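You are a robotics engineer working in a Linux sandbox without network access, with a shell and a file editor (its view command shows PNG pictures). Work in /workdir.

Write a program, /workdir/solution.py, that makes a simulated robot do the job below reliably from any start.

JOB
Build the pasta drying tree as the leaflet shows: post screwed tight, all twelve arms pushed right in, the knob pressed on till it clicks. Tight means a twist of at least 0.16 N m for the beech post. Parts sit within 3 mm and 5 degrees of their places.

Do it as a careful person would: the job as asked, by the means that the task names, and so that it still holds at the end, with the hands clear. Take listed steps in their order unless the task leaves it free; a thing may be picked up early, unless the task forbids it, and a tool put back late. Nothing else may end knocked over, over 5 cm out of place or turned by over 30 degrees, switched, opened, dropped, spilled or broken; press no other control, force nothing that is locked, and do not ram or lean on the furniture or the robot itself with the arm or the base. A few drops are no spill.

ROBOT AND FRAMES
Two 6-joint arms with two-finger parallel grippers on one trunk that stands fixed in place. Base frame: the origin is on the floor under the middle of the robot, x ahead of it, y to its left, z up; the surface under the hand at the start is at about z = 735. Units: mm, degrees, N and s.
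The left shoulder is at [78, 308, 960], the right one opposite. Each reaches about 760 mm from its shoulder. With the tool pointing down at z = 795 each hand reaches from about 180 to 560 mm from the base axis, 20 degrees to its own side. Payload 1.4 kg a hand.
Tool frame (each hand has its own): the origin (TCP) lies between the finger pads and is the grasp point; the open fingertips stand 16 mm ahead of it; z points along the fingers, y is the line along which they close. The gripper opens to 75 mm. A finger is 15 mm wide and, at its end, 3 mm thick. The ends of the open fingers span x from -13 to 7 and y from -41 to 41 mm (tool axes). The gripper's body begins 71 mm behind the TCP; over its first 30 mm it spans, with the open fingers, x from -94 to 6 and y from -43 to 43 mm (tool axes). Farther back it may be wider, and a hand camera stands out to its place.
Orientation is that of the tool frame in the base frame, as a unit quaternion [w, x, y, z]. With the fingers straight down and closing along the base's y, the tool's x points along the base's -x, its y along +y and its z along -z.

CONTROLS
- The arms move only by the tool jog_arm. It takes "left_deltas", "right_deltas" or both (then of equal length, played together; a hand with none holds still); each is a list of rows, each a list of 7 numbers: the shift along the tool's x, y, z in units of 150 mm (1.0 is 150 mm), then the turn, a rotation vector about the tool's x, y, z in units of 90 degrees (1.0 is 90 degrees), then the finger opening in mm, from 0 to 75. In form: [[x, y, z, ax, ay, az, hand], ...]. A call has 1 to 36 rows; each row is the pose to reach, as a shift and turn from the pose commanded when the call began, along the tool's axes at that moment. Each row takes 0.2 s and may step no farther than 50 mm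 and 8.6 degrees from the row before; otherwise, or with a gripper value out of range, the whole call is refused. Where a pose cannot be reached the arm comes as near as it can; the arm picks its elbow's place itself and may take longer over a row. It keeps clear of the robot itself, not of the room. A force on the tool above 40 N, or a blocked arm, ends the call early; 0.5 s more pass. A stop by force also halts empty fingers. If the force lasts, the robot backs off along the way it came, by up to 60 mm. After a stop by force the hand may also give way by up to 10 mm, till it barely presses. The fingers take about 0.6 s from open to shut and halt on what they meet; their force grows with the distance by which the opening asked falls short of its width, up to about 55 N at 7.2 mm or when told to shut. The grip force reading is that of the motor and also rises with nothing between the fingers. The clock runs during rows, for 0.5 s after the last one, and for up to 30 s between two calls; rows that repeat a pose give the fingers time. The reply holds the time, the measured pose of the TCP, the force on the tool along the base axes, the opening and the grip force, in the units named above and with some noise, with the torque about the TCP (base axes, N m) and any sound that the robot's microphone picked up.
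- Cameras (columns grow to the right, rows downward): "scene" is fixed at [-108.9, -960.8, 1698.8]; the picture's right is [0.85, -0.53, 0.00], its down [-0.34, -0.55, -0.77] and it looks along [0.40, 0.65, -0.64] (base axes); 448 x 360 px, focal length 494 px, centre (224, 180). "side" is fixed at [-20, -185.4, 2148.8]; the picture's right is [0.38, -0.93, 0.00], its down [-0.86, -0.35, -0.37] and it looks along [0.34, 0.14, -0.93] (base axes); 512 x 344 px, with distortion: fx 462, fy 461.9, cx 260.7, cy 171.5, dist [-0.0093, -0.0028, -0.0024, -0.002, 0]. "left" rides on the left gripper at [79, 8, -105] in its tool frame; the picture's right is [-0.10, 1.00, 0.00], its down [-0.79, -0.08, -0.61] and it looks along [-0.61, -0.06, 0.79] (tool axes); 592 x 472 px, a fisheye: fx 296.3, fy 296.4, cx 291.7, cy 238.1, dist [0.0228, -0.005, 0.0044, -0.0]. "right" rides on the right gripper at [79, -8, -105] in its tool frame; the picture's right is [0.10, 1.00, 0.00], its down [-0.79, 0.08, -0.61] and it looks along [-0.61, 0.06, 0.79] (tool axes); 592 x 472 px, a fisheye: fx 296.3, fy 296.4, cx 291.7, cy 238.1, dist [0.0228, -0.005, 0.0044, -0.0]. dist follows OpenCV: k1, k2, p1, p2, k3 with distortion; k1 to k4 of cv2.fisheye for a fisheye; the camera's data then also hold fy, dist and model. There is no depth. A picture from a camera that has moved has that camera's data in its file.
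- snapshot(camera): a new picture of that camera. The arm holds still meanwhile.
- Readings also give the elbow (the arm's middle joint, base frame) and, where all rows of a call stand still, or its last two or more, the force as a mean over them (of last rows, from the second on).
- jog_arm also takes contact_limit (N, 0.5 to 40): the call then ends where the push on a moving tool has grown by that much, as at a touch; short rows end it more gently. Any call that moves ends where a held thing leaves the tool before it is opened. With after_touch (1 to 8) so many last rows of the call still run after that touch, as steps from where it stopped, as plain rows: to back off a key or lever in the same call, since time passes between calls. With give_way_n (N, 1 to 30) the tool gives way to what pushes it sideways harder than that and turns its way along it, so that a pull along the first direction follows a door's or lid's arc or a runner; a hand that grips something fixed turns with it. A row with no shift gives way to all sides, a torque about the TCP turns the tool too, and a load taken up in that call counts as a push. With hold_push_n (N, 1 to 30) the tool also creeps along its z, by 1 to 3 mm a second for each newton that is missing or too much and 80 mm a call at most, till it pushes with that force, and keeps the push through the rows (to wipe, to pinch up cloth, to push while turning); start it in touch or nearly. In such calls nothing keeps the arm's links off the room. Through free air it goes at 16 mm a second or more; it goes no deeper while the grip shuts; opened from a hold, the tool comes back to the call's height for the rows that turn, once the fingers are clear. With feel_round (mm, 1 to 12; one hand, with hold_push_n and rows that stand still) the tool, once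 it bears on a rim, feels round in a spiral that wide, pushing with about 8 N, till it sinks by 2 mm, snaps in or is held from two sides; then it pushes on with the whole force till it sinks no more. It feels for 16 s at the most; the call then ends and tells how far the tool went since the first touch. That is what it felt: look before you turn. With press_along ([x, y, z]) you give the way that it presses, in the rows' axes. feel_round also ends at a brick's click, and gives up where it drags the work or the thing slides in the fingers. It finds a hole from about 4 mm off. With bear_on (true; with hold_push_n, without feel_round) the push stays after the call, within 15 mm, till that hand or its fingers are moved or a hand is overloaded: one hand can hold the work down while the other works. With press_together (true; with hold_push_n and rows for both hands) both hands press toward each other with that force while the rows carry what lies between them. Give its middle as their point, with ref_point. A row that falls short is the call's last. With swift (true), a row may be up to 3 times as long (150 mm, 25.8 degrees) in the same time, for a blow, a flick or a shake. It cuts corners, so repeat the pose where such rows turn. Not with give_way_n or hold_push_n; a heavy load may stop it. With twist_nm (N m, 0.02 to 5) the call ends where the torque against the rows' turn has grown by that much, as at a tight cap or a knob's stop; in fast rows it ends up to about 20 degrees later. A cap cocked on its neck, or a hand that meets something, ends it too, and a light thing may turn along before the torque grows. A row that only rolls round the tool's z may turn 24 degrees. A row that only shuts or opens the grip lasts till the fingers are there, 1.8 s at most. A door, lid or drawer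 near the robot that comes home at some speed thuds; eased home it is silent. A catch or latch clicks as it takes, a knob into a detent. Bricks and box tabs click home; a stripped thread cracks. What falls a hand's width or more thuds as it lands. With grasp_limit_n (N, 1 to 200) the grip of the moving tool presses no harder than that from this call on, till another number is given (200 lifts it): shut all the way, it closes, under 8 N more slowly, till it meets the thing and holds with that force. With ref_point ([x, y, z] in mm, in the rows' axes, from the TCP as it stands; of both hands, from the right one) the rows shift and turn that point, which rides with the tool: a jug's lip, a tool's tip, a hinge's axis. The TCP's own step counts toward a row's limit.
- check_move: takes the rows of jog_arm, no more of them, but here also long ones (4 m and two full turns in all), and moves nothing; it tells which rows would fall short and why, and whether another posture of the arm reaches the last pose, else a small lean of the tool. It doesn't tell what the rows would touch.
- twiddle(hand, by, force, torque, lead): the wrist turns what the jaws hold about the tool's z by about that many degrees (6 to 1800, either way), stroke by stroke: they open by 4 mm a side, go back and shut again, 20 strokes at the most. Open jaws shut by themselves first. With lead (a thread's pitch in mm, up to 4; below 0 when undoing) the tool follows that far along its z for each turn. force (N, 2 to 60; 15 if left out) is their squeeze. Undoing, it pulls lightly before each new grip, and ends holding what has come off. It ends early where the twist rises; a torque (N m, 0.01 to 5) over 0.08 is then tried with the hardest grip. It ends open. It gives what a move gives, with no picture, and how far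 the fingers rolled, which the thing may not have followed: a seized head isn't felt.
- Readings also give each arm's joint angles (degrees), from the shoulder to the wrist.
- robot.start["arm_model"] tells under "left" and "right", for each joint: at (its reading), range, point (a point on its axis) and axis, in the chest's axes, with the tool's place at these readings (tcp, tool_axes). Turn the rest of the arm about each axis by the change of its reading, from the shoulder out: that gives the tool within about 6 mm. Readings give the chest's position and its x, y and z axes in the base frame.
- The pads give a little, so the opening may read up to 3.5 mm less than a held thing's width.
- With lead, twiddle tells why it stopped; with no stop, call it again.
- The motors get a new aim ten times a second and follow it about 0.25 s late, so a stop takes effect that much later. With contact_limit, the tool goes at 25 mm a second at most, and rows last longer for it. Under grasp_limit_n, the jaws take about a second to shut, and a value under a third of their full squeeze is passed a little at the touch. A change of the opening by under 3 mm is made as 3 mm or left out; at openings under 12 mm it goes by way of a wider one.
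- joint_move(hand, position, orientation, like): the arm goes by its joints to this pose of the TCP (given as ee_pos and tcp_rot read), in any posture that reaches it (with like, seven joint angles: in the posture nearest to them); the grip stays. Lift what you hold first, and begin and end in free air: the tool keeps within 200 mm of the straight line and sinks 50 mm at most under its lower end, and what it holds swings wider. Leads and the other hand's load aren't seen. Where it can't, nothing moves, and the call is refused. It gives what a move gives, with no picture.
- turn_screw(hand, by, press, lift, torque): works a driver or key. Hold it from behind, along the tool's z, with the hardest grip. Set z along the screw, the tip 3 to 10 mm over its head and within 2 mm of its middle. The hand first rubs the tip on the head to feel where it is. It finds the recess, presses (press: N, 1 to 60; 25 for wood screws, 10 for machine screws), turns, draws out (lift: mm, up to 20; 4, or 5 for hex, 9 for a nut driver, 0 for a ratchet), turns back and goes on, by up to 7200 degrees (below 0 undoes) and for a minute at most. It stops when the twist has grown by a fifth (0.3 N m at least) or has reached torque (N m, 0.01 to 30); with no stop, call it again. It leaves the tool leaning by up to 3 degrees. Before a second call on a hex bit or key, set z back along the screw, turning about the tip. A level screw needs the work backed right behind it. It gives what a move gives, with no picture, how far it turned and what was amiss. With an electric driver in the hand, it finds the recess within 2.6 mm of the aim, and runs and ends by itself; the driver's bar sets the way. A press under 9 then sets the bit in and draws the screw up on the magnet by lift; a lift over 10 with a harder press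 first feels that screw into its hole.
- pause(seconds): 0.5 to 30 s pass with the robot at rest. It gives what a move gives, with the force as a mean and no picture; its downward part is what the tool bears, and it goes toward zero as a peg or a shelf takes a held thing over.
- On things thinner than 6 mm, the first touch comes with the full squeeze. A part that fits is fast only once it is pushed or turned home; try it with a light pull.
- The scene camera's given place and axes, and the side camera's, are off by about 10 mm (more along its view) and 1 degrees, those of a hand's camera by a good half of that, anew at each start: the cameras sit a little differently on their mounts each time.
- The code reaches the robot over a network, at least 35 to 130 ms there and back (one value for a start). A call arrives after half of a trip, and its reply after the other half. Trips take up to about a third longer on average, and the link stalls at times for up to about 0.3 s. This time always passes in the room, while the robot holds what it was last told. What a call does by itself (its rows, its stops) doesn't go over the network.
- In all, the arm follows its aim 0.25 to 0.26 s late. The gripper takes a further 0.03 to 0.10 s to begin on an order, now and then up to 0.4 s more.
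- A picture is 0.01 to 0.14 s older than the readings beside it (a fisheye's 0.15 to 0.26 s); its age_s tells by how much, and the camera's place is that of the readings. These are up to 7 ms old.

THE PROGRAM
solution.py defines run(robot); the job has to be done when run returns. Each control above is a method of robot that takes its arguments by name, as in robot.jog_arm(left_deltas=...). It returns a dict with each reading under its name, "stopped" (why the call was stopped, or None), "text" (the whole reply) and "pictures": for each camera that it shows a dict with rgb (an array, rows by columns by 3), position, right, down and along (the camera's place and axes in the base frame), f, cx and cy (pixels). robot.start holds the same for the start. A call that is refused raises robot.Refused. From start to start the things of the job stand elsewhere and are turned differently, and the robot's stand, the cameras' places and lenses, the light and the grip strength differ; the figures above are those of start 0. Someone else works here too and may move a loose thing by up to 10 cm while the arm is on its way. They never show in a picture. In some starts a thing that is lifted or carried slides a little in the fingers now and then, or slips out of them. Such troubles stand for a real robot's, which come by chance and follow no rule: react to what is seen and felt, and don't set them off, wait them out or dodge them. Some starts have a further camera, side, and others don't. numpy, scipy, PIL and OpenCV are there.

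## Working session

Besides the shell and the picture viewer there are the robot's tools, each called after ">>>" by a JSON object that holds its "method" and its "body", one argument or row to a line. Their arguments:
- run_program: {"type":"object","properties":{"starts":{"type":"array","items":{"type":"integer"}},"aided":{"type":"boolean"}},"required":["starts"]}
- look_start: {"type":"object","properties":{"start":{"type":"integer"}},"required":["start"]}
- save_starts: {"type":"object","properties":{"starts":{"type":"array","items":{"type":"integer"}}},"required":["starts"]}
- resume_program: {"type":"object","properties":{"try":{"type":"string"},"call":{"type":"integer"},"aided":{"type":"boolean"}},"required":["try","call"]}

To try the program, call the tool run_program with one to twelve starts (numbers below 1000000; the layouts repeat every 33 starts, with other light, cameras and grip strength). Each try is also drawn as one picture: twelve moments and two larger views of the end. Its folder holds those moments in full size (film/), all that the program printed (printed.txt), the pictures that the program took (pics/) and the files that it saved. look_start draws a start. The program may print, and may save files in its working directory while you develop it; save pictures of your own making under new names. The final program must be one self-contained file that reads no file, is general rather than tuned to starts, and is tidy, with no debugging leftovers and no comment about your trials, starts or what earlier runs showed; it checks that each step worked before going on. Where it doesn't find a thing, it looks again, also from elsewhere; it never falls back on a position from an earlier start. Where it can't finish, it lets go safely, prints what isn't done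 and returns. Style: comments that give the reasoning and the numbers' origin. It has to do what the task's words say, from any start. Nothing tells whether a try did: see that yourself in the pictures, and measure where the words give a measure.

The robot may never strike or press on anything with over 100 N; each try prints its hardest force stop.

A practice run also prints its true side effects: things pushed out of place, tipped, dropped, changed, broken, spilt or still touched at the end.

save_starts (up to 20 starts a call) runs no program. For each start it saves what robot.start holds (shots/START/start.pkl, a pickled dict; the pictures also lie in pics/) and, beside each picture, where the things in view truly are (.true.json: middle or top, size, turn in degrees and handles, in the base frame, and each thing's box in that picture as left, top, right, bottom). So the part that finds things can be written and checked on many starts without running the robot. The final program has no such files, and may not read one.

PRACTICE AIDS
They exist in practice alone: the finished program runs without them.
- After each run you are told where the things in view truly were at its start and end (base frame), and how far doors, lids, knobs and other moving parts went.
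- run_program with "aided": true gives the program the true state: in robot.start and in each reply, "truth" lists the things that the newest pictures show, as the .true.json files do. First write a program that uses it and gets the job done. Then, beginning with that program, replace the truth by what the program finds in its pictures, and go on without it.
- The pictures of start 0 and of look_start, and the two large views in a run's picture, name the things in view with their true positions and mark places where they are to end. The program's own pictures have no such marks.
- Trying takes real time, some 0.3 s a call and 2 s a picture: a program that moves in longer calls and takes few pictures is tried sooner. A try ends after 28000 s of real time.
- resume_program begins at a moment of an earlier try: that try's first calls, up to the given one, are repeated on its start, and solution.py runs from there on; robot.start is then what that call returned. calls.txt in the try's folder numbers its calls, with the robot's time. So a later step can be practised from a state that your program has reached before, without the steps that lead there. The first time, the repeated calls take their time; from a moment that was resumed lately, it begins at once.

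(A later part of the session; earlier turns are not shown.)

```bash
cd /workdir && cat src/p3_motion.py
```

```text
# ---------------------------------------------------------------- moving

# The hand as balls (x, y, z, radius) in the tool frame: a finger from its inner face, then the rest.
FINGER_BALLS = np.array([[2, 2, 13, 4], [-7, 2, 13, 4], [0, 3, 1, 5], [-15, 3, 0, 5], [0, 5, -15, 6],
                         [-15, 5, -15, 6], [-30, 5, -17, 6], [-4, 9, -35, 10], [-25, 9, -35, 10],
                         [-46, 8, -36, 9], [-8, 13, -56, 14], [-37, 13, -56, 14], [-64, 11, -58, 12]])
BODY_BALLS = np.array([[x, y, -92, 22] for x in (-15, -44, -73) for y in (-23, 23)]
                      + [[-88, y, -77, 8] for y in (-35, 0, 35)]
                      + [[-44, 0, -128, 44], [-44, 0, -166, 48], [79, 0, -105, 20], [52, 0, -118, 14],
                         [22, 0, -130, 16]])
CLUTTER_H = 13.0                                # the post's holder, the only low thing not tracked
LEAFLET_H = 290.0
TRAVEL, BRISK, STEADY, GENTLE = 70.0, 40.0, 20.0, 6.0   # mm a row of 0.2 s; a degree counts as 5 mm
# From the lag behind the told pose: degrees that each joint gives per N m, and that friction holds it back.
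GIVE = np.array([0.17, 0.15, 0.33, 3.0, 3.6, 5.7])
STICTION = np.array([0.04, 0.15, 0.1, 0.2, 0.3, 0.3])


def pointing(azimuth_, pitch, roll=0.0):
    """Tool axes for fingers that point down, raised by pitch towards this azimuth."""
    return spin(2, azimuth_) @ spin(1, -np.asarray(pitch)) @ TOOL_DOWN @ spin(2, roll)


def backed(T, by):
    return T @ frame(p=-by * Z)


def combinations(*values):
    return [v.ravel() for v in np.meshgrid(*values, indexing="ij")]


def cell_of(points):
    index = np.rint((points[..., :2] - GRID[0, 0, :2]) / CELL).astype(int)
    return tuple(np.moveaxis(np.clip(index, 0, np.array(GRID.shape[:2]) - 1), -1, 0))


def distance_to(cells):
    return CELL * cv2.distanceTransform(np.uint8(~cells), cv2.DIST_L2, 5)


def paced(path, pace):
    """Rows along a dense joint path, each of at most pace, easing in and out."""
    tools = chain(1, path)[0]
    steps = np.maximum(norm(np.diff(place(tools), axis=0)), 5 * np.maximum(
        norm(rotvec(tools[1:, :3, :3] @ np.swapaxes(tools[:-1, :3, :3], 1, 2))),
        1.2 * abs(np.diff(path, axis=0)).max(1)))
    run = np.r_[0, np.cumsum(steps + 1e-6)]
    count = int(np.ceil(run[-1] / pace + (1.4 if pace > GENTLE else 0)))
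    sizes = np.minimum(np.minimum(np.arange(1, count + 1) * 0.55, np.arange(count, 0, -1) * 0.45), 1)
    at = run[-1] * (np.cumsum(sizes) / sizes.sum() if pace > GENTLE else np.arange(1, count + 1) / count)
    return np.column_stack([np.interp(at, run, joint) for joint in path.T])


def through(stations, count=16):
    return np.vstack([np.linspace(a, b, count) for a, b in zip(stations, stations[1:])])


def pushing(arm, path, force):
    """The joint path told so far beyond itself that the tool, held to it, exerts this force."""
    tool, points, axes = chain(arm.side, path)
    return path + GIVE * dot(axes, np.cross(place(tool)[..., None, :] - points,
                                            np.asarray(force)[..., None, :])) / 1000


class Rig(Tracker):
    """The robot's two arms among the things: moves in true space, and pictures."""

    def __init__(self, robot):
        super().__init__()
        self.robot = robot
        self.clutter = self.leaflet = np.full(GRID.shape[:2], 1e3)     # distances seen from above
        self.note(robot.start)
        for arm in self.arms:
            arm.told = arm.read

    def other(self, arm):
        return self.arms[arm is self.arms[0]]

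    def held(self, arm):
        return [t for t in self.things if t.holder is arm]

    def note(self, reply):
        for arm in self.arms:
            if arm.name + "_ee_pos" in reply:
                w, x, y, z = reply[arm.name + "_tcp_rot"]
                arm.heed(frame(Rotation.from_quat([x, y, z, w]).as_matrix(), reply[arm.name + "_ee_pos"]))
                arm.width = reply[arm.name + "_gripper_width"]
                arm.force, arm.torque = (np.array(reply[arm.name + k]) for k in ("_force", "_wrist_torque"))
        return reply

    # ---- room

    def balls(self, arm, q, width=None, load=True, rough=False):
        """Centres and radii of balls that cover the hand, the forearm and what the hand holds."""
        finger = FINGER_BALLS + [0, (arm.grip if width is None else width) / 2, 0, 0]
        hand = [finger, finger * [1, -1, 1, 1], BODY_BALLS]
        for thing in self.held(arm) if load else []:
            for _, a, b, r in thing.solids_at(thing.pose):
                run = np.linspace(a, b, 2 + int(norm(b - a) / 15))
                inset = np.clip(np.minimum(norm(run - a), norm(run - b)), 0.7 * r, r) if norm(b - a) else r
                hand.append(np.c_[run, inset * np.ones(len(run))])
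        hand = np.vstack(hand)
        q = np.atleast_2d(q)
        tool, points, _ = chain(arm.side, q + (arm.error[OFFSET] if rough else arm.bend(q.mean(0))))
        links = [points[:, 3] + t * (points[:, k] - points[:, 3]) for k, t in ((4, 0.5), (2, 0), (2, 0.25), (2, 0.5))]
        centres = np.concatenate([carry(tool, hand[:, :3]), np.stack(links, 1)], 1)
        return carry(arm.base(), centres), np.r_[hand[:, 3], 48, 48, 40, 40]

    def clearance(self, arm, q, without=(), width=None, load=True, partner=True, rough=False):
        """For each joint pose, the least distance to the table, the things and the other arm."""
        centres, radii = self.balls(arm, q, width, load, rough)
        height, cells = centres[..., 2] - TABLE, cell_of(centres)
        room = np.minimum.reduce([height, np.maximum(self.clutter[cells], height - CLUTTER_H),
                                  np.maximum(self.leaflet[cells], height - LEAFLET_H)])
        for _, a, b, r in self.solids(list(without) + self.held(arm), frames=True):
            length = norm(b - a)
            if length:
                run = (centres - a) @ unit(b - a)
                outside = np.stack([np.sqrt(np.maximum(norm(centres - a) ** 2 - run ** 2, 0)) - r,
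                                    abs(run - length / 2) - length / 2])
                room = np.minimum(room, norm(np.moveaxis(np.maximum(outside, 0), 0, -1))
                                  + np.minimum(outside.max(0), 0))
            else:
                room = np.minimum(room, norm(centres - a) - r)
        if partner:
            theirs, sizes = self.balls(self.other(arm), self.other(arm).told, load=False)
            for centre, r in zip(theirs[0, ::2], sizes[::2]):
                room = np.minimum(room, norm(centres - centre) - r - 12)
        return (room - radii).min(1)

    def ease(self, arm, tools, without, width, backs=(0,)):
        """How comfortably an empty hand takes these poses, also backed off; -inf where it cannot."""
        q = np.array([arm.rough_reading_for(backed(tools, by)) for by in backs])
        slack = leeway(q).min(0)
        score, good = np.full(slack.shape, -np.inf), slack > 4
        if good.any():
            room = np.min([self.clearance(arm, at[good], without, width, False, False, True) for at in q], 0)
            score[good] = np.where(room > -1, np.minimum(slack[good], 20) + 4 * np.minimum(room, 6), -np.inf)
        return score

    def route(self, arm, goal, start=None, without=()):
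        """A clear joint path: straight if it can be, else by the nearest of many random stations."""
        start = arm.told if start is None else start
        ends = self.clearance(arm, np.array([start, goal]), without)
        spread = np.array([18, 16, 18, 25, 20, 25])
        tries = [[start, goal]]
        for size in np.linspace(0.3, 2, 120):
            count = 1 + (len(tries) % 2)
            lean = size * (spread * self.random.normal(size=(count, 6)) - [4, 12, 8, 0, 0, 0])
            stations = np.linspace(start, goal, count + 2)[1:-1] + lean
            tries.append([start, *np.clip(stations, LOWEST + [4, 4, 22, 4, 10, 4], HIGHEST - 10), goal])
        best = (-np.inf, None)
        for stations in tries:
            path = through(stations, 40 // (len(stations) - 1))
            # 20 mm is asked on the way, for cut corners and lag; near the ends only what they have.
            t = np.linspace(0, 1, len(path))
            wanted = np.minimum(20, np.minimum(ends[0] - 2 + 60 * t, ends[1] - 2 + 60 * (1 - t)))
            spare = (self.clearance(arm, path, without) - wanted).min()
            if spare >= 0:
                return path
            best = max(best, (spare, path), key=lambda found: found[0])
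        dbg("route short by", best[0], ends)  #D
        if best[0] < -12:
            raise Mishap(f"no clear way for the {arm.name} arm")
        return best[1]

    def arc(self, arm, begin, centre, angle, shift=(0, 0, 0)):
        """The joint path of the true tool from a pose round an upright axis."""
        return np.array([arm.reading_for(shifted(swung(begin, centre, t * angle * Z), t * np.asarray(shift)))
                         for t in np.linspace(0, 1, 2 + int(abs(angle) / 5))])

    def line(self, arm, goal, start=None, relative=False):
        """The joint path of a straight move of the true tool.

        With relative, the way from the measured pose is added to the told one, so that whatever
        friction and load hold the arm back by stays allowed for.
        """
        first = arm.q if relative else arm.told if start is None else start
        begin = arm.tool(first)
        twist = gap(begin, goal)
        count = 2 + int(max(norm(twist[:3]) / 25, norm(twist[3:]) / 10))
        path = np.array([arm.reading_for(nudged(begin, t * twist)) for t in np.linspace(0, 1, count)])
        return path + (arm.told - arm.q if relative else 0)

    # ---- calls

    def play(self, moves, **options):
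        """Runs rows of joint readings with their openings, {arm: [(q, grip), ...]}; False if cut short."""
        moves = {arm: rows for arm, rows in moves.items() if rows}
        length, done = max(map(len, moves.values()), default=0), 0
        moves = {arm: rows + rows[-1:] * (length - len(rows)) for arm, rows in moves.items()}
        while done < length:
            deltas, count, swift = {}, min(36, length - done), False
            for arm, rows in moves.items():
                tools = chain(arm.side, [arm.told] + [q for q, _ in rows[done:done + count]])[0]
                local = inv(tools[0]) @ tools[1:]
                turns, steps = rotvec(local[:, :3, :3]), inv(tools[:-1]) @ tools[1:]
                count = min(count, 1 + np.argmax(np.r_[norm(turns)[:-1] > 150, True]))
                swift |= norm(place(steps)).max() > 49 or norm(rotvec(steps[:, :3, :3])).max() > 8.4
                deltas[arm] = np.c_[place(local) / 150, turns / 90, [g for _, g in rows[done:done + len(local)]]]
            reply = self.note(self.robot.jog_arm(
                **{arm.name + "_deltas": rows[:count].tolist() for arm, rows in deltas.items()},
                **options, **({"swift": True} if swift else {})))
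            done += count
            short = [key for key in reply if "out of reach" in key or "as far as" in key]
            for arm, rows in moves.items():
                arm.told, arm.grip = rows[done - 1]
                if reply["stopped"] or short or "hold_push_n" in options:
                    arm.told = arm.read
            dbg_play(self, moves, reply, count, options)  #D
            self.reply = reply
            for arm in self.arms:
                if self.held(arm) and arm.width < 0.6 * self.held(arm)[0].width:
                    raise Mishap(f"the {self.held(arm)[0].name} slipped out of the {arm.name} hand")
            if reply["stopped"] or short:
                return False
        return True

    @staticmethod
    def rows(arm, path, pace, grip=None):
        return [(q, arm.grip if grip is None else grip) for q in paced(path, pace)]

    def still(self, arm, count=1, grip=None):
        return [(arm.told, arm.grip if grip is None else grip)] * count

    def travel(self, goals, grip=None, without=()):
        """Takes arms to joint readings by clear ways, and lets them come to rest."""
        for _ in range(3):
            moves = {arm: self.rows(arm, self.route(arm, q, without=without), TRAVEL, grip)
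                     for arm, q in goals.items()}
            if self.play({arm: rows + rows[-1:] for arm, rows in moves.items()}):
                return
        raise Mishap("an arm was stopped on its way")

    def glide(self, goals, pace=STEADY, relative=False, grip=None, **options):
        """Straight moves to true tool poses."""
        moves = {arm: self.rows(arm, self.line(arm, T, relative=relative), pace, grip)
                 for arm, T in goals.items()}
        return self.play({arm: rows + rows[-1:] for arm, rows in moves.items()}, **options)

    def settle(self, goals, within=0.7):
        """Small moves till the measured poses are the wanted ones, whatever friction holds back."""
        for _ in range(3):
            off = {arm: gap(arm.tool(), T) for arm, T in goals.items()}
            late = {arm: T for arm, T in goals.items() if norm(off[arm] * [1, 1, 1, 1.5, 1.5, 1.5]) > within}
            if not late or not self.glide(late, GENTLE, relative=True):
                break

    def squeeze(self, openings, **options):
        """Opens or shuts the fingers; such a row lasts till they are there."""
        self.play({arm: self.still(arm, 2, grip) for arm, grip in openings.items()}, **options)

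    def picture(self, arm):
        view = View(arm, self.robot.snapshot(camera=arm.name)["pictures"][arm.name])
        self.drift(arm, view.q)
        return view

    def look(self, arm, *things):
        """A picture, and how well each of these things fits it."""
        view = self.picture(arm)
        return view, [self.see(view, thing) for thing in things]

    def viewpoint(self, arm, target, back, pitches, across=None):
        """Joint readings that point the hand at a target from a free side, best across a given way."""
        turn, pitch, roll = combinations(np.arange(-180, 180, 15), pitches, (0, -45, 45, -90, 90))
        tools = backed(frame(pointing(turn, pitch, roll), target), back)
        q = arm.rough_reading_for(tools)
        cost = norm(q - arm.told) / 8 + abs(roll) / 15 + 2 * np.maximum(0, 15 - leeway(q))
        if across is not None:
            cost += 25 * abs(heading(turn) @ unit(across * [1, 1, 0]))
        order = [i for i in np.argsort(cost)[:80] if leeway(q[i]) > 5]
        if not order:
            return None
        room = self.clearance(arm, q[order], width=75)
        best = np.argmin(cost[order] + np.where(room > 12, np.maximum(0, 35 - room), np.inf))
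        return arm.reading_for(tools[order[best]]) if room[best] > 12 else None
```

```bash
cd /workdir && sed -n 275,332p src/p2_vision.py; cat src/p4_job.py
```

```text
    def __init__(self, name, slot):
        self.name, self.slot, self.side = name, slot, 1 if name == "left" else -1
        # The camera's nominal place on the tool, from the task text.
        mirror = np.array([1, self.side, 1])
        self.mount = along([-0.609, -0.0596, 0.791] * mirror, [79.1, 7.8, -104.5] * mirror,
                           [-0.0973, 0.9953, 0] * mirror * self.side)
        self.error, self.green, self.seen_at = ERROR_MEAN.copy(), None, np.zeros(6)
        self.read = self.q = self.told = self.force = self.torque = None
        self.width = self.grip = 75.0
        self.load = 0.0

    def heed(self, pose):
        """Takes a reading of the tool's pose. The links trail the motors by the gears' play."""
        self.read = joints_for(self.side, pose)
        self.q = np.clip(self.read if self.q is None else self.q, self.read - GEAR_PLAY, self.read + GEAR_PLAY)
        return self.q

    def memory(self, q):
        return np.exp(-norm(q - self.seen_at) / WANDER_RANGE)

    def bend(self, q):
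        """True joint angles less the read ones."""
        sag = np.r_[0, self.error[SAG]] * weight_torques(*chain(self.side, q), self.load)
        return self.error[OFFSET] + self.memory(q) * self.error[WANDER] + sag

    def base(self):
        shift, tilt = self.error[BASE].reshape(2, 3)
        return shifted(swung(frame(), SHOULDER * [1, self.side, 1], tilt), shift)

    def tool(self, q=None):
        q = self.q if q is None else q
        return self.base() @ chain(self.side, q + self.bend(q))[0]

    def camera(self, q=None):
        return self.tool(q) @ self.mount @ nudged(frame(), self.error[MOUNT])

    def reading_for(self, T):
        """The joint readings at which the tool truly is at T."""
        q = joints_for(self.side, inv(self.base()) @ T)
        return q - self.bend(q - self.bend(q))

    def rough_reading_for(self, T):
        """The same for many poses at once, without the sag."""
        return joints_for(self.side, inv(self.base()) @ T) - self.error[OFFSET]

    def influence(self, q, centre):
        """The tool's twist at centre for a unit of each error."""
        tool, points, axes = chain(self.side, q + self.bend(q))
        joints = lever(axes @ self.base()[:3, :3].T, carry(self.base(), points), centre)
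        S = np.zeros((6, ERRORS))
        S[:, OFFSET] = S[:, WANDER] = joints
        S[:, SAG] = (joints * weight_torques(tool, points, axes, self.load))[:, 1:]
        S[:, BASE] = mover(frame(p=SHOULDER * [1, self.side, 1]), centre)
        return S


class Tracker:
    """The Kalman filter over the arms' errors and the things' poses."""


# ---------------------------------------------------------------- the job

# Joint readings from which the two cameras see the whole table from some 40 cm up. The wrist
# turns both ways between them, so that its errors can be told from the other joints'.
SURVEY = np.array([[-5, -5, 92, 86, 90, 0], [5, 12, 78, 72, 95, 75],
                   [30, 5, 85, 70, 90, 0], [-5, 10, 80, 78, 85, -80]], float)
HOVER = 60.0                                    # how far short of a grasp the hand stops to look
FOOT_DRAG = 8.0                                 # N that slide the foot over the table
STROKE_HEIGHT = 85.0                            # low, so that a stroke cannot tip the foot
STROKE_LEAN = 19.0                              # with more, the gripper's body would touch the post
CLUTCH = 12.0
SPARE = 18.0                                    # how much wider than a thing the fingers open
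AROUND = np.arange(0, 360, 15)


def knob_grasps(turns, pitches):
    """By the ball; at pitch 0 from straight above a standing knob."""
    turn, pitch = combinations(turns, pitches)
    return backed(frame(pointing(turn, pitch), BALL_Z * Z), 4)


def post_grasps(turns, heights, leans, flips=(0,)):
    """From the side, leaning towards its lower end."""
    turn, height, lean, flip = combinations(turns, heights, leans, flips)
    return backed(frame(pointing(turn, 90 - lean, flip), height[:, None] * Z), 4)


def level(shift, turn):
    """The spread of a thing that lies flat at a known height."""
    return np.array([shift, shift, 0.5, 0.1, 0.1, turn])


class Job(Rig):

    def __init__(self, robot):
        super().__init__(robot)
        self.racks = {arm: self.add("rack", RACK, RACK_RAILS) for arm in self.arms}
        self.foot = self.add("foot", FOOT, STUD, width=2 * STUD[0].r)
        self.post = self.add("post", POST, width=2 * POST_R, weight=0.26)
        self.knob = self.add("knob", KNOB, width=2 * BALL_R)
        self.spot = None                        # where the tree is built
        self.steps = ["survey", "park_knob", "mount_post", "screw_post"]

    # ---- finding

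    def review(self, views, things):
        """Fits things to pictures taken before; True if each fits well in at least one."""
        best = np.zeros(len(things))
        for view in views:
            self.drift(view.arm, view.q)
            best = np.maximum(best, [self.see(view, thing) or 0 for thing in things])
        return bool((best > 0.7).all())

    def adopt(self, thing, guesses, views, spread):
        """Takes the likeliest of the guessed poses and fits it."""
        thing.pose = thing.holder = None
        if not guesses:
            return False
        self.put(thing, max(guesses, key=lambda pose: sum(v.likeness(thing, pose) for v in views)), spread)
        return self.review(views, [thing])

    def find_rack(self, arm, views):
        rack = self.racks[arm]
        pose, best = guess_rack([v for v in views if v.arm is arm], arm.side)
        if pose is None:
            return False
        self.put(rack, pose, level(4, 2))
        self.drift(arm, best.q)
        self.tie(rack, best)
        return self.review(sorted((v for v in views if v.arm is arm), key=lambda v: norm(v.q - best.q)), [rack])

    def find_foot(self, views):
        return self.adopt(self.foot, guess_foot(views), views, level(8, 0.1))

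    def find_post(self, views):
        post = self.post
        post.solids, post.holes = POST[:1], []
        found = self.adopt(post, guess_post(views, self.solids([post], frames=True)), views, [6, 6, 5, 2, 2, 2])
        post.solids, post.holes = list(POST), list(HOLES)
        if not found:
            return False
        pose, score = turned_to_holes(views, post.pose, HOLES, may_flip=post.pose[2, 2] < 0.5)
        self.put(post, pose, [3, 3, 3, 1, 1, 1])
        self.loosen(post, [0, 0, 2, 0, 0, 3], pose[:3, :3])
        return score > 0.8 and self.review(views, [post])

    def find_knob(self, views):
        return self.adopt(self.knob, guess_knob(views), views, [4, 4, 1, 3, 3, 10])

    def map_table(self, views):
        """Where the table is bare, where low things lie that are not tracked, and where the leaflet is."""
        self.bare = np.max([from_above([view], TABLE)["table"] for view in views], 0) > 0.6
        self.bare |= covered(self.solids(frames=True), 7)
        other = cv2.morphologyEx(np.uint8(~self.bare), cv2.MORPH_OPEN, np.ones((3, 3))) > 0
        self.clutter = distance_to(other)
        # The leaflet leans away, so from here it covers the plane from its lower edge backwards.
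        white = (from_above(views, TABLE)["marble"] > 0.5) & other & (GRID[..., 0] > 520)
        self.leaflet = distance_to(cv2.morphologyEx(np.uint8(white), cv2.MORPH_OPEN, np.ones((7, 7))) > 0)

    def survey(self):
        views = []
        for q in SURVEY:
            moves = {arm: self.rows(arm, through([arm.told, q]), TRAVEL) for arm in self.arms}
            self.play({arm: rows + rows[-1:] for arm, rows in moves.items()})
            for arm in self.arms:
                views.append(self.picture(arm))
                self.see_fingers(views[-1])
        found = [self.find_rack(arm, views) for arm in self.arms]
        self.review(views, list(self.racks.values()))
        found += [self.find_foot(views), self.find_post(views), self.find_knob(views)]
        if not all(found):
            raise Mishap(f"not all parts found {found}")
        self.review(views, self.things)
        self.map_table(views)
        self.spot = self.work_spot([self.knob, self.post])
```

```bash
cd /workdir && cat src/p5_post.py
```

```text
    # ---- taking and placing

    def scene(self, *first):
        """The things worth fitting to a picture, these ones first."""
        return list(first) + [t for t in self.things if t.pose is not None and not t.holder and t not in first]

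    def free_table(self, without):
        """For each cell, the distance to anything on the table but these things."""
        return np.minimum(self.clutter, distance_to(covered(self.solids(without, frames=True), 0)))

    def rest(self, *arms):
        """Takes hands to their own sides, clear of the tree and the racks."""
        self.travel({arm: SURVEY[0] for arm in arms if norm(arm.told - SURVEY[0]) > 1})

    def take(self, picks):
        """Grips things, {arm: (thing, grasp in its frame)}, after a last look at each from close by."""
        self.rest(*(arm for arm in self.arms if arm not in picks and not self.held(arm)))
        goals = {arm: arm.reading_for(backed(thing.pose @ grasp, HOVER)) for arm, (thing, grasp) in picks.items()}
        self.travel(goals, min(75, max(thing.width for thing, _ in picks.values()) + SPARE))
        moves = {}
        for arm, (thing, grasp) in picks.items():
            self.loosen(thing, thing.freedom * [1, 1, 1, 0.5, 0.5, 0.5])
            if (self.look(arm, *self.scene(thing))[1][0] or 0) < 0.5:
                raise Mishap(f"the {thing.name} is not where it was")
            halfway = self.line(arm, backed(thing.pose @ grasp, HOVER / 2))
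            rows = self.rows(arm, np.vstack([halfway, self.line(arm, thing.pose @ grasp, halfway[-1])]), STEADY)
            moves[arm] = rows + rows[-1:]
        if not self.play(moves):
            raise Mishap("a hand met something on its way to a grasp")
        self.settle({arm: thing.pose @ grasp for arm, (thing, grasp) in picks.items()}, 2.5)
        self.squeeze({arm: 0 for arm in picks}, grasp_limit_n=200)
        for arm, (thing, grasp) in picks.items():
            if abs(arm.width + 1 - thing.width) > 3:
                raise Mishap(f"the {arm.name} hand missed the {thing.name}")
            # The fingers centre what they close on.
            pose = inv(arm.tool()) @ thing.pose
            middle = carry(pose @ grasp, 5 * Z)
            self.put(thing, arm.tool() @ shifted(pose, -middle[1] * Y), [1, 1, 1, 1, 1, 1], arm)
            arm.load = thing.weight

    def let_go(self, arm, spread, pose=None):
        """From now on the held thing stands by itself; the fingers have yet to open."""
        thing, = self.held(arm)
        self.put(thing, thing.world() if pose is None else pose, spread)
        arm.load = 0.0

    def withdraw(self, openings):
        """Opens the fingers and backs them off."""
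        moves = {}
        for arm, opening in openings.items():
            moves[arm] = ([(arm.read, arm.grip)] + [(arm.read, opening)] * 2
                          + self.rows(arm, self.line(arm, backed(arm.tool(), HOVER), arm.read), BRISK, opening))
            moves[arm] += moves[arm][-1:]
        self.play(moves)

    def plan(self, thing, grasps, targets, costs):
        """The arm, grasp and target with which a thing is best moved; None if there are none."""
        best, opening = (-np.inf, None), thing.width + SPARE
        for arm in self.arms:
            picking = self.ease(arm, thing.pose @ grasps, [thing], opening, (0, HOVER))
            picking -= 0.4 * thing.weight * abs(grasps[:, 2, 3] - thing.solids[0].b[2] / 2)
            order = [i for i in np.argsort(-picking)[:150] if picking[i] > -np.inf]
            tools = targets @ grasps[order][:, None]
            hope = picking[order][:, None] - costs + np.minimum(leeway(arm.rough_reading_for(tools)), 20)
            for i, j in [np.unravel_index(np.argsort(-hope, None)[:600], hope.shape)] if order else []:
                score = (picking[order][i] - costs[j] + self.ease(arm, tools[i, j], [thing], opening, (0, HOVER)))
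                k = score.argmax()
                if score[k] > best[0]:
                    best = score[k], (arm, grasps[order[i[k]]], targets[j[k]])
        dbg("plan", thing.name, best[0], best[1] and (best[1][0].name, place(best[1][2]), (thing.pose @ best[1][1])[:3, 2], (best[1][2] @ best[1][1])[:3, 2]))  #D
        return best[1]

    def move(self, thing, arm, grasp, target):
        """Picks a thing up and puts it down on the table again."""
        self.take({arm: (thing, grasp)})
        self.glide({arm: shifted(arm.tool(), 45 * Z)}, BRISK)
        self.look(arm, thing)
        self.travel({arm: arm.reading_for(shifted(target @ inv(thing.pose), 35 * Z))})
        self.glide({arm: shifted(target @ inv(thing.pose), -0.5 * Z)}, 10, relative=True)
        self.let_go(arm, [4, 4, 1, 2, 2, 4], target)
        self.withdraw({arm: thing.width + SPARE})
        if (self.look(arm, *self.scene(thing))[1][0] or 0) < 0.6:
            raise Mishap(f"the {thing.name} did not stay as it was put down")

    def lay_down(self, thing, grasps, next_grasps):
        """Lays a round thing in the open, where one of the next grasps (from above: along x) is easy."""
        length, radius = thing.solids[-1].b[2], thing.width / 2
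        x, y, turn = combinations(np.arange(260, 560, 30), np.arange(-330, 340, 30), np.arange(0, 360, 30))
        ways, middles = heading(turn), np.c_[x, y, 0 * x + TABLE + radius - 0.5]
        under = middles + np.linspace(-0.5, 0.5, 9)[:, None, None] * length * ways
        free = self.free_table([thing])[cell_of(under)].min(0) - radius
        targets = frame(spin(2, turn) @ along(X, x=-Z)[:3, :3], under[0])[free > 15]
        after = np.max([self.ease(arm, targets @ grasp, [thing], thing.width + SPARE, (0, HOVER))
                        for arm in self.arms for grasp in next_grasps], 0)
        cost = (np.maximum(0, 45 - free) + norm(middles - place(thing.pose)) / 30)[free > 15] - after
        order = np.argsort(cost)[:300:3]
        roll = inv(along(thing.pose[:3, 2], place(thing.pose), -Z)) @ thing.pose
        plan = self.plan(thing, grasps, targets[order] @ roll, cost[order])
        if plan is None:
            raise Mishap(f"no way to move the {thing.name}")
        self.move(thing, *plan)

    # ---- making room

    def work_spot(self, without):
        """Where both arms reach well, clear of the racks, with a free way for the foot to get there."""
        x, y = combinations(np.arange(330, 470, 10), np.arange(-130, 140, 10))
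        spots, now = np.c_[x, y, 0 * x + TABLE], place(self.foot.pose)
        free = self.free_table([self.foot] + without) - FOOT_R
        way = free[cell_of(now + np.linspace(0, 1, 15)[:, None, None] * (spots - now))]
        wanted = np.minimum(12, free[cell_of(now)] + np.linspace(0, 30, 15))[:, None]
        dowels = [s for rack in self.racks.values() for s in rack.solids_at(rack.pose)]
        apart = np.min([to_segment(spots, s.a, s.b) for s in dowels], 0)
        cost = (20 * np.maximum(0, wanted - way).max(0) + np.maximum(0, 220 - apart)
                + (x - 390) ** 2 / 100 + y ** 2 / 400 + 0.05 * norm(spots - now))
        dbg("spot", spots[cost.argmin()], cost.min(), apart[cost.argmin()], way[:, cost.argmin()].min())  #D
        return spots[cost.argmin()]

    def park_knob(self):
        """Stands the knob up where the tree's arms will not overhang it.

        A lying knob is taken aslant one way and set down aslant the other way. Where its
        surroundings forbid that, it is first laid down in the open.
        """
        knob = self.knob
        for _ in range(4):
            x, y = combinations(np.arange(180, 540, 20), np.arange(-540, 550, 20))
            spots = np.vstack([np.c_[x, y, 0 * x + TABLE], np.r_[place(knob.pose)[:2], TABLE]])
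            short = np.maximum.reduce([
                260 - norm(spots - self.spot), 130 - to_segment(spots, place(self.foot.pose), self.spot),
                75 - self.free_table([knob])[cell_of(spots)], 0 * spots[:, 0]])
            stands = knob.pose[2, 2] > 0.9
            if stands and short[-1] < short.min() + 25:
                return
            cost = short + norm(spots - place(knob.pose)) / 25
            good = [i for i in np.argsort(cost) if short[i] < short.min() + 15]
            turn, i = combinations(np.arange(0, 360, 30), good[:120:4])
            plan = self.plan(knob, knob_grasps(AROUND, (0, 15, 30) if stands else (-52, -47, -42, 42, 47, 52)),
                             frame(spin(2, turn), spots[i]), cost[i])
            if plan:
                self.move(knob, *plan)
            else:
                self.lay_down(knob, knob_grasps(AROUND, (-115, -90, -65, 65, 90, 115)), knob_grasps([0], [52]))
        raise Mishap("the knob would not stand")

    def stud_grasp(self, arm, to):
        """The best grasp of the stud by the fingertips for dragging the foot to a place, and its ease."""
        turn, pitch, roll = combinations(np.arange(-90, 91, 15), (0, 15, 30, 40, 48), (0, -45, 45, -90, 90))
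        grasps = backed(frame(pointing(turn, pitch, roll), (FOOT_H + 12) * Z), 10)
        score = np.min([self.ease(arm, frame(p=at) @ grasps, [self.foot], 30, (0, HOVER))
                        for at in np.linspace(place(self.foot.pose), to, 4)], 0) - pitch / 8 - abs(roll) / 20
        return inv(frame(self.foot.pose[:3, :3])) @ grasps[score.argmax()], score.max()

    def slide_foot(self, arm, to):
        foot = self.foot
        if norm(to - place(foot.pose)) < 20:
            return
        grasp, score = self.stud_grasp(arm, to)
        if score == -np.inf:
            raise Mishap("the foot is out of reach")
        self.take({arm: (foot, grasp)})
        shift = (to - place(foot.world())) * [1, 1, 0]
        path = self.line(arm, shifted(arm.tool(), shift))
        rows = self.rows(arm, np.vstack([path[0], pushing(arm, path, FOOT_DRAG * unit(shift)), path[-1]]), 12)
        self.play({arm: rows + rows[-1:]})
        self.let_go(arm, level(6, 0.1), frame(p=np.r_[place(arm.tool() @ inv(grasp))[:2], TABLE]))
        self.withdraw({arm: 40})
        if (self.look(arm, *self.scene(foot))[1][0] or 0) < 0.6 or norm(to - place(foot.pose)) > 30:
            raise Mishap("the foot did not slide to its place")

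    # ---- the post

    def stroke_range(self, arm, grasp, at):
        """The widest clockwise run in which a hand can hold the upright post: its span and its start."""
        turns = np.arange(270, -271, -10)
        tools = frame(spin(2, turns), at) @ grasp
        q = arm.rough_reading_for(tools)
        good = (leeway(q) > 8) & (self.ease(arm, tools, [self.post, self.foot], 75) > 30)
        best, begin = (0, 0), 0
        for i in range(1, len(turns)):
            if not (good[i] and good[i - 1] and abs(q[i] - q[i - 1]).max() < 25):
                begin = i
            best = max(best, (turns[begin] - turns[i], turns[begin]))
        return best

    def plan_post(self):
        """The arm and the grasp that can both pick the post up and start it on its thread, or None."""
        best = (40, None)
        for arm in self.arms:
            for height, lean in zip(*combinations(np.arange(65, 190, 15), (STROKE_LEAN, 5))):
                span = self.stroke_range(arm, post_grasps([0], [height], [lean])[0], self.spot + FOOT_H * Z)[0]
                grasps = post_grasps(np.arange(0, 360, 10), [height], [lean])
                tools = self.post.pose @ grasps
                score = (self.ease(arm, tools, [self.post], 2 * POST_R + SPARE, (0, HOVER)) - 12 * tools[:, 2, 2]
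                         + min(span, 120) / 6 + lean / 4 - abs(height - 90) / 10)
                if span >= 50 and score.max() > best[0]:
                    best = score.max(), (arm, grasps[score.argmax()])
                    note = height, lean, span  #D
        dbg("post plan", best[0], best[1] and (best[1][0].name, note))  #D
        return best[1]

    def mount_post(self):
        """Picks the post up, brings the foot to the work spot and starts the post on its thread."""
        foot, post = self.foot, self.post
        reach = {arm: self.stud_grasp(arm, place(foot.pose))[1] for arm in self.arms}
        if min(reach.values()) < 25:
            # Only one hand gets at the foot, and that one may be needed for the post.
            self.slide_foot(max(reach, key=reach.get), self.work_spot([]))
            self.spot = self.work_spot([post])
        plan = self.plan_post()
        if plan is None:
            self.lay_down(post, post_grasps(AROUND, np.arange(50, 200, 15), (-15, 0, 15), (0, 180)),
                          post_grasps([0], [95], [STROKE_LEAN]))
            plan = self.plan_post()
        if plan is None:
            raise Mishap("the post is out of reach")
        arm, grasp = plan
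        helper = self.other(arm)
        self.take({arm: (post, grasp)})
        self.glide({arm: shifted(arm.tool(), 50 * Z)}, relative=True)
        self.look(arm, post)
        if norm(self.spot - place(foot.pose)) > 20:
            self.travel({arm: self.holding_upright(arm, np.array([400, 400 * arm.side, TABLE + 70]), 0.5)})
            self.slide_foot(helper, self.spot)
            self.rest(helper)
        for _ in range(4):
            self.set_on_stud(arm, helper)
            if self.thread_takes(arm):
                self.worker = arm
                return
        raise Mishap("the post does not take the thread")

    def holding_upright(self, arm, at, part):
        """Joint readings that hold the post upright at a place, so far through a stroke."""
        grasp = inv(self.post.pose)
        grasp = frame(spin(2, -azimuth(grasp[:3, 2]))) @ grasp
        span, begin = self.stroke_range(arm, grasp, at)
        if span == 0:
            raise Mishap("the post cannot be held upright")
        self.span = min(span, 120)
        return arm.reading_for(frame(spin(2, begin - span / 2 + (0.5 - part) * self.span), at) @ grasp)

    def set_on_stud(self, arm, helper):
        """Holds the post just over the stud. One view cannot tell depth, so the helper takes two."""
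        foot, post = self.foot, self.post
        stud = carry(foot.pose, (FOOT_H + STUD_H) * Z)
        self.travel({arm: self.holding_upright(arm, stud + 22 * Z, 0)})
        self.loosen(post, [1, 1, 1, 1, 1, 1])
        self.look(arm, foot, post)
        across = arm.tool()[:3, 2]
        for turn in range(5):
            if turn < 2:
                q = self.viewpoint(helper, stud + 20 * Z, 110, (40, 55), across)
                if q is not None:
                    self.travel({helper: q}, 75)
                across = helper.tool()[:3, 2]
            if min(fit or 0 for fit in self.look(helper, foot, post)[1]) < 0.4:
                self.loosen(post, [2, 2, 2, 2, 2, 2])
            now = post.world()
            goal = along(Z, carry(foot.pose, (FOOT_H + STUD_H + 6) * Z), now[:3, 0])
            off = gap(now, goal)
            dbg("post off", off)  #D
            if turn > 1 and norm(off[:2]) < 1.5 and norm(off[3:]) < 1:
                break
            self.glide({arm: goal @ inv(post.pose)}, GENTLE, relative=True)
        self.seat = shifted(goal, -8 * Z) @ inv(post.pose)
        self.glide({helper: backed(helper.tool(), 40)}, BRISK)
        self.rest(helper)

    def thread_takes(self, arm):
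        """Lowers the post with a small circling, turns it, and tries it with a light pull."""
        post, lag = self.post, arm.told - arm.q
        down = self.line(arm, self.seat, arm.q)
        circling = np.array([arm.reading_for(shifted(self.seat, r * heading(60 * k)))
                             for k, r in enumerate([0, 1, 2, 2.5, 3, 3.5, 3.5, 3.5, 3.5, 3.5, 3, 2, 1, 0])])
        centre = place(self.seat @ post.pose)
        turning = self.arc(arm, self.seat, centre, -self.span, -Z)
        rows = np.vstack([paced(down, 3), pushing(arm, np.vstack([circling, paced(turning, 30)]), -5 * Z)])
        self.play({arm: [(q + lag, 0) for q in rows]})
        low = arm.tool()
        self.play({arm: [(pushing(arm, arm.q, pull * Z), 0) for pull in (0, 4, 8, 8, 8)]})
        rise = (arm.tool() - low)[2, 3]
        dbg("rise", rise)  #D
        if rise > 7:
            self.glide({arm: shifted(arm.tool(), 15 * Z)}, relative=True)
            return False
        self.play({arm: [(arm.reading_for(low), 0)] * 2})
        return True

    def screw_post(self):
        arm, post, foot = self.worker, self.post, self.foot
        clutch = CLUTCH
        if post.holder:
            now = post.world()
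            self.let_go(arm, [3, 3, 1, 0.2, 0.2, 6],
                        along(Z, np.r_[place(now)[:2], TABLE + FOOT_H + STUD_H - 3], now[:3, 0]))
        grasp, stuck = post_grasps([0], [STROKE_HEIGHT], [STROKE_LEAN])[0], 0
        span, begin = self.stroke_range(arm, grasp, self.spot + FOOT_H * Z)
        begin, span = begin - max(0, span - 120) / 2, min(span, 120)
        for stroke in range(30):
            start = frame(spin(2, begin), place(post.pose)) @ grasp
            back = begin - azimuth(arm.tool()[:3, 2])
            ending = swung(start, place(post.pose), -wrap(back - 60) * Z - 60 * Z)
            path = np.vstack([self.line(arm, ending, arm.read), self.arc(arm, ending, place(post.pose), wrap(back - 60) + 60)])
            rows = [(arm.read, 70)] * 2 + self.rows(arm, path, 60, 70)
            self.play({arm: rows + rows[-1:]})
            view = self.picture(arm)
            expected = azimuth(post.pose[:3, 0])
            pose, score = turned_to_holes([view], post.pose, HOLES, False)
            behind = wrap(azimuth(pose[:3, 0]) - expected, 180)
            if abs(behind) > 10:
                post.pose = post.pose @ frame(spin(2, behind))
            fit = self.see(view, post)
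            self.put(foot, frame(p=np.r_[place(post.pose)[:2], TABLE]), level(1, 0.1))
            dbg("stroke", stroke, "behind", behind, wrap(azimuth(post.pose[:3, 0]) - expected, 180), score, fit, place(post.pose))  #D
            stuck += behind > 20
            if stuck == 2: clutch = 200; checkpoint(self, "tight")  #D
            if stuck > 2 or (clutch == 200 and stroke > last + 1): break  #D
            if clutch != 200: last = stroke  #D
            centre = place(post.pose)
            start = frame(spin(2, begin), centre) @ grasp
            turning = self.arc(arm, start, centre, -span, -THREAD_PITCH * span / 360 * Z)
            rows = ([(turning[0], 70), (turning[0], 52), (turning[0], 0), (turning[0], 0)]
                    + self.rows(arm, turning, BRISK, 0))
            self.play({arm: rows}, grasp_limit_n=clutch)
            dbg("twist", arm.torque, self.reply[arm.name + "_grasp_force"])  #D
            self.put(post, frame(spin(2, -span) @ post.pose[:3, :3], centre - THREAD_PITCH * span / 360 * Z),
                     [3, 3, 0.7, 0.2, 0.2, 6])

    def finish(self):
        while self.steps:
            getattr(self, self.steps[0])()
            self.steps.pop(0)
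            checkpoint(self, self.steps[0] if self.steps else "end")  #D


def run(robot):
    Job(robot).finish()
```

```bash
cd /workdir && cat src/dev_head.py src/dev_tail.py build.py replay.py harness.py h1.py hh.sh e4.py; ls runs; ls runs/* | head -60
```

```text
# ---- development only ----
DBG = dict(file=None, n=0, draw=None)
np.set_printoptions(precision=2, suppress=True, linewidth=220, legacy='1.25')
def dbg(*a):
    if DBG['file']: print(f"[{DBG['n']}]", *[round(float(x), 2) if isinstance(x, (float, np.floating)) else x for x in a], file=DBG['file'], flush=True)
def dbg_see(view, thing, uv, fits, share, change, maha, res):
    dbg(f'  see {view.arm.name[0]} {thing.name} n={len(uv)} share={share:.2f} m={maha:.0f} res={np.median(abs(res[fits])) if fits.any() else 0:.2f}', change)
    if DBG['draw']: DBG['draw'](view, thing, uv, fits)
def dbg_play(rig, moves, reply, count, options):
    for arm in moves:
        dbg(f'play {arm.name[0]} rows={count} t={reply["time_s"]} at', place(arm.tool()).round(1), 'lag', gap(arm.tool(), arm.tool(arm.told)).round(1), 'F', arm.force, 'w', arm.width, options or '', reply['stopped'] or '', [(k, v) for k, v in reply.items() if not k.startswith(('left_', 'right_', 'chest', 'left j', 'right j')) and k not in ('stopped', 'text', 'time_s', 'pictures', 'truth')] or '')
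import pickle as _pickle, io as _io, zlib as _zlib, base64 as _b64
class _Pk(_pickle.Pickler):
    def persistent_id(s, o):
        if isinstance(o, type) and globals().get(o.__name__) is o and o.__module__ == Thing.__module__: return o.__name__
        if o is DBG.get('robot'): return '_robot'
class _Un(_pickle.Unpickler):
    def persistent_load(s, k): return DBG['robot'] if k == '_robot' else globals()[k]
def checkpoint(job, tag):
    b = _io.BytesIO(); _Pk(b).dump(job); open(f'ck_{DBG["n"]}_{tag}.bin', 'wb').write(_zlib.compress(b.getvalue())); dbg('CHECKPOINT', tag)
def restore(data):
    return _Un(_io.BytesIO(_zlib.decompress(data))).load()


# ---- development wrapper ----
import json as _json, time as _time, traceback as _tb
class _Rec:
    def __init__(s, robot):
        s._r = robot; s.Refused = robot.Refused; s.start = robot.start; s.t0 = _time.time()
        s._f = open('calls.jsonl', 'w'); s._w('start', {}, robot.start)
    def _w(s, name, kw, r):
        d = {k: v for k, v in r.items() if k != 'pictures'}
        d['pictures'] = {c: {k: v for k, v in p.items() if k != 'rgb'} for c, p in r.get('pictures', {}).items()}
        s._f.write(_json.dumps(dict(n=DBG['n'], name=name, kw=kw, r=d, real=round(_time.time() - s.t0, 1)), default=lambda o: o.tolist()) + '\n'); s._f.flush()
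        if name == 'snapshot' and r.get('truth'):
            th = r['truth']; th = th['things'] if isinstance(th, dict) else th
            line = ' '.join(t['name'][:5] + str([round(v) for v in (*t['centre'], t['yaw'], t['tilt'])]).replace(' ', '') for t in th if t['name'] in ('marble foot', 'beech post', 'red top knob') or (t['name'] == 'dowel arm' and t['centre'][2] != 757))
            if line != DBG.get('truth'): dbg('TRUTH', line)
            DBG['truth'] = line
    def __getattr__(s, name):
        if name.startswith('__'): raise AttributeError(name)
        def call(**kw):
            DBG['n'] += 1
            try: r = getattr(s._r, name)(**kw)
            except s.Refused as e:
                s._w(name, kw, {'refused': str(e)}); raise
            s._w(name, kw, r); return r
        return call
_run = run
def run(robot):
    DBG['file'] = open('dbg.txt', 'w'); DBG['n'] = globals().get('FIRST_CALL', 0); DBG['robot'] = rec = _Rec(robot)
    try:
        job = restore(_b64.b64decode(STATE)) if 'STATE' in globals() else None
        if 'experiment' in globals(): experiment(job or Job(rec))
        elif job: job.finish()
        else: _run(rec)
    except Exception:
        dbg(_tb.format_exc()); print(_tb.format_exc()[-500:])
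"""build.py [final] [exp=file.py] [ck=path.bin] [out=path]"""
import sys,re,base64,glob
a=dict(x.split('=') if '=' in x else (x,1) for x in sys.argv[1:])
P=[open(f).read() for f in sorted(glob.glob('/workdir/src/p[0-9]_*.py'))]
if 'final' in a:
    s=''.join(l for l in ''.join(P).splitlines(True) if not l.rstrip().endswith('#D'))
else:
    s=P[0]+open('/workdir/src/dev_head.py').read()+''.join(P[1:])
    if 'exp' in a: s+='\n'+open(a['exp']).read()
    if 'ck' in a:
        f=glob.glob(a['ck'])[0]; n=int(f.split('ck_')[-1].split('_')[0]); s+=f'\nSTATE="{base64.b64encode(open(f,"rb").read()).decode()}"\nFIRST_CALL={n}\n'; print(f,n)
    s+=open('/workdir/src/dev_tail.py').read()
compile(s,'solution.py','exec'); open(a.get('out','/workdir/solution.py'),'w').write(s)
"""replay.py rundir [exp=..] [ck=..]: runs the current sources on a try's recorded replies (draws the fits into v/)"""
import sys,json,glob,subprocess,os,numpy as np,cv2
from PIL import Image
def load(d,extra=()):
    f=f'/tmp/dev_sol{os.getpid()}.py'
    subprocess.run(['python3','/workdir/build.py','out='+f,*extra],check=True)
    g={'__name__':'sol'}; exec(compile(open(f).read(),f,'exec'),g); return g
class Done(BaseException): pass
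class Fake:
    class Refused(Exception): pass
    def __init__(s,d,first=0):
        s.L=[json.loads(l) for l in open(d+'/calls.jsonl')]; s.P={}
        for f in sorted(glob.glob(d+'/pics/*t.json')): s.P.setdefault(tuple(json.load(open(f))['position']),[]).append(f[:-5]+'.png')
        s.start=s.L[0]['r']; s.L=[l for l in s.L[1:] if l['n']>first]
    def __getattr__(s,name):
        if name.startswith('__'): raise AttributeError(name)
        def call(**kw):
            if not s.L or s.L[0]['name']!=name: raise Done(f'{name} vs {s.L[0]["name"] if s.L else None}')
            r=s.L.pop(0)['r']
            for c,p in r.get('pictures',{}).items():
                fs=s.P[tuple(p['position'])]; p['rgb']=np.array(Image.open(fs.pop(0) if len(fs)>1 else fs[0]).convert('RGB'))
            return r
        return call
def drawer(g,tag=''):
    D={}
    def draw(v,t,uv,fits):
        n=getattr(v,'n',None) or g['DBG']['n']; v.n=n
        if n not in D: D[n]=cv2.resize(v.rgb.astype(np.uint8),None,fx=2,fy=2,interpolation=cv2.INTER_CUBIC)
        for q,f in zip(uv,fits): cv2.circle(D[n],tuple((q*2+.5).round().astype(int)),1,(0,60,255) if f else (255,0,255),-1)
    g['DBG']['draw']=draw
    return lambda:[Image.fromarray(im).save(f'/workdir/v/r{tag}{n}.png') for n,im in D.items()]
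if __name__=='__main__':
    d=os.path.abspath(glob.glob(sys.argv[1])[0]); g=load(d,sys.argv[2:]); os.makedirs('/tmp/rp',exist_ok=True); os.chdir('/tmp/rp'); save=drawer(g)
    try: g['run'](Fake(d,g.get('FIRST_CALL',0)))
    except Done as e: print('replay ended:',e)
    save()
"""harness.py starts.. : surveys on recorded pictures (cached), then runs the job with perfect arms and no pictures"""
from fakebot import *
import traceback,time
def state(g,s,fresh=False):
    f=f'/tmp/rp/state{s}.bin'; g['DBG']['file']=None
    if fresh or not os.path.exists(f):
        d=sorted(glob.glob(f'/workdir/runs/0*_start{s}'))[-1]; r=Plain(g,d); g['DBG']['robot']=r; job=g['Job'](r); job.survey(); job.steps.pop(0)
        g['DBG']['n']=s; CK(job,'x'); os.rename(f'ck_{s}_x.bin',f)
    g['DBG']['robot']=None
    return g['restore'](open(f,'rb').read())
def perfect(g,job):
    J=g['Job']; job.t=0; job.worst=(99,); job.pics=0
    def play(self,moves,**o):
        if not moves: return True
        n=max(map(len,moves.values())); self.t+=.2*n+.7
        for arm,rows in moves.items():
            Q=np.array([q for q,_ in rows]); lee=g['leeway'](Q).min()
            if lee<0: g['dbg']('LEEWAY',lee,arm.name,traceback.extract_stack()[-2].name,traceback.extract_stack()[-3].name)
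            arm.told,arm.grip=rows[-1]; arm.read=arm.q=arm.told; arm.width=arm.grip or arm.width; arm.torque=arm.force=np.zeros(3)
        self.reply={'left_grasp_force':0,'right_grasp_force':0}; return True
    def look(self,arm,*t): self.pics+=1; return None,[1]*len(t)
    take=J.take
    def take2(self,picks,*a,**k):
        def squeeze(o,**k):
            for arm in o: arm.grip=0; arm.width=picks[arm][0].width-1
        self.squeeze=squeeze; take(self,picks,*a,**k); del self.squeeze
    job.__class__=type('P',(J,),dict(play=play,look=look,take=take2))
if __name__=='__main__':
    A=[a for a in sys.argv[1:] if '=' in a]; g=load(None,A); os.makedirs('/tmp/rp',exist_ok=True); os.chdir('/tmp/rp'); CK=g['checkpoint']; g['checkpoint']=lambda *a:None
    for s in [a for a in sys.argv[1:] if '=' not in a]:
        job=state(g,s); perfect(g,job); g['DBG']['file']=sys.stdout; g['DBG']['n']=s; t0=time.time()
        try: g['dry'](job)
        except Exception as e: print(s,'FAIL',repr(e),[f.name for f in traceback.extract_tb(e.__traceback__)][2:]) if type(e).__name__=='Mishap' else (traceback.print_exc(-2),sys.exit())
        print(s,'robot s',round(job.t),'pics',job.pics,'cpu',round(time.time()-t0,1))
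def dry(job):
    job.spot = job.work_spot([job.knob, job.post])
    job.thread_takes = lambda arm: True
    job.park_knob(); job.mount_post()
    dbg('span', job.span, job.stroke_range(job.worker, post_grasps([0],[STROKE_HEIGHT],[STROKE_LEAN])[0], job.spot + FOOT_H * Z))
#!/bin/bash
# hh.sh exp starts...
cd /workdir; e=$1; shift; a=(); b=(); i=0
for s in "$@"; do if ((i++%2)); then b+=($s); else a+=($s); fi; done
export OMP_NUM_THREADS=1 OPENBLAS_NUM_THREADS=1
python3 harness.py exp=$e ${a[@]} > /tmp/h1.txt 2>&1 & python3 harness.py exp=$e ${b[@]} > /tmp/h2.txt 2>&1; wait; cat /tmp/h1.txt /tmp/h2.txt
def experiment(job):
    global CLUTCH
    CLUTCH = [10.0, 14.0, 20.0][int(job.arms[1].read[0] * 10) % 3]; dbg('CLUTCH', CLUTCH)
    job.finish()
003_start0
004_start0
004_start17
005_start0
005_start23
005_start26
005_start33
005_start66
005_start7
006_start0
007_start1
007_start10
007_start14
007_start15
007_start22
007_start28
007_start29
007_start3
007_start32
007_start5
007_start8
007_start9
008_start3
008_start5
008_start6
009_start1
009_start22
009_start28
009_start29
009_start3
009_start9
010_start22
010_start3
010_start5
010_start6
011_start14
011_start3
011_start5
011_start6
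011_start8
011_start9
runs/003_start0:
calls.txt
film
film.png
pics
printed.txt
solution.py

runs/004_start0:
calls.txt
film
film.png
pics
printed.txt
solution.py

runs/004_start17:
calls.txt
film
film.png
pics
printed.txt
solution.py

runs/005_start0:
calls.txt
film
film.png
log.json
model.json
pics
printed.txt
solution.py

runs/005_start23:
calls.txt
film
film.png
log.json
model.json
pics
printed.txt
solution.py

runs/005_start26:
calls.txt
film
film.png
log.json
model.json
pics
printed.txt
solution.py

runs/005_start33:
calls.txt
film
film.png
log.json
model.json
```

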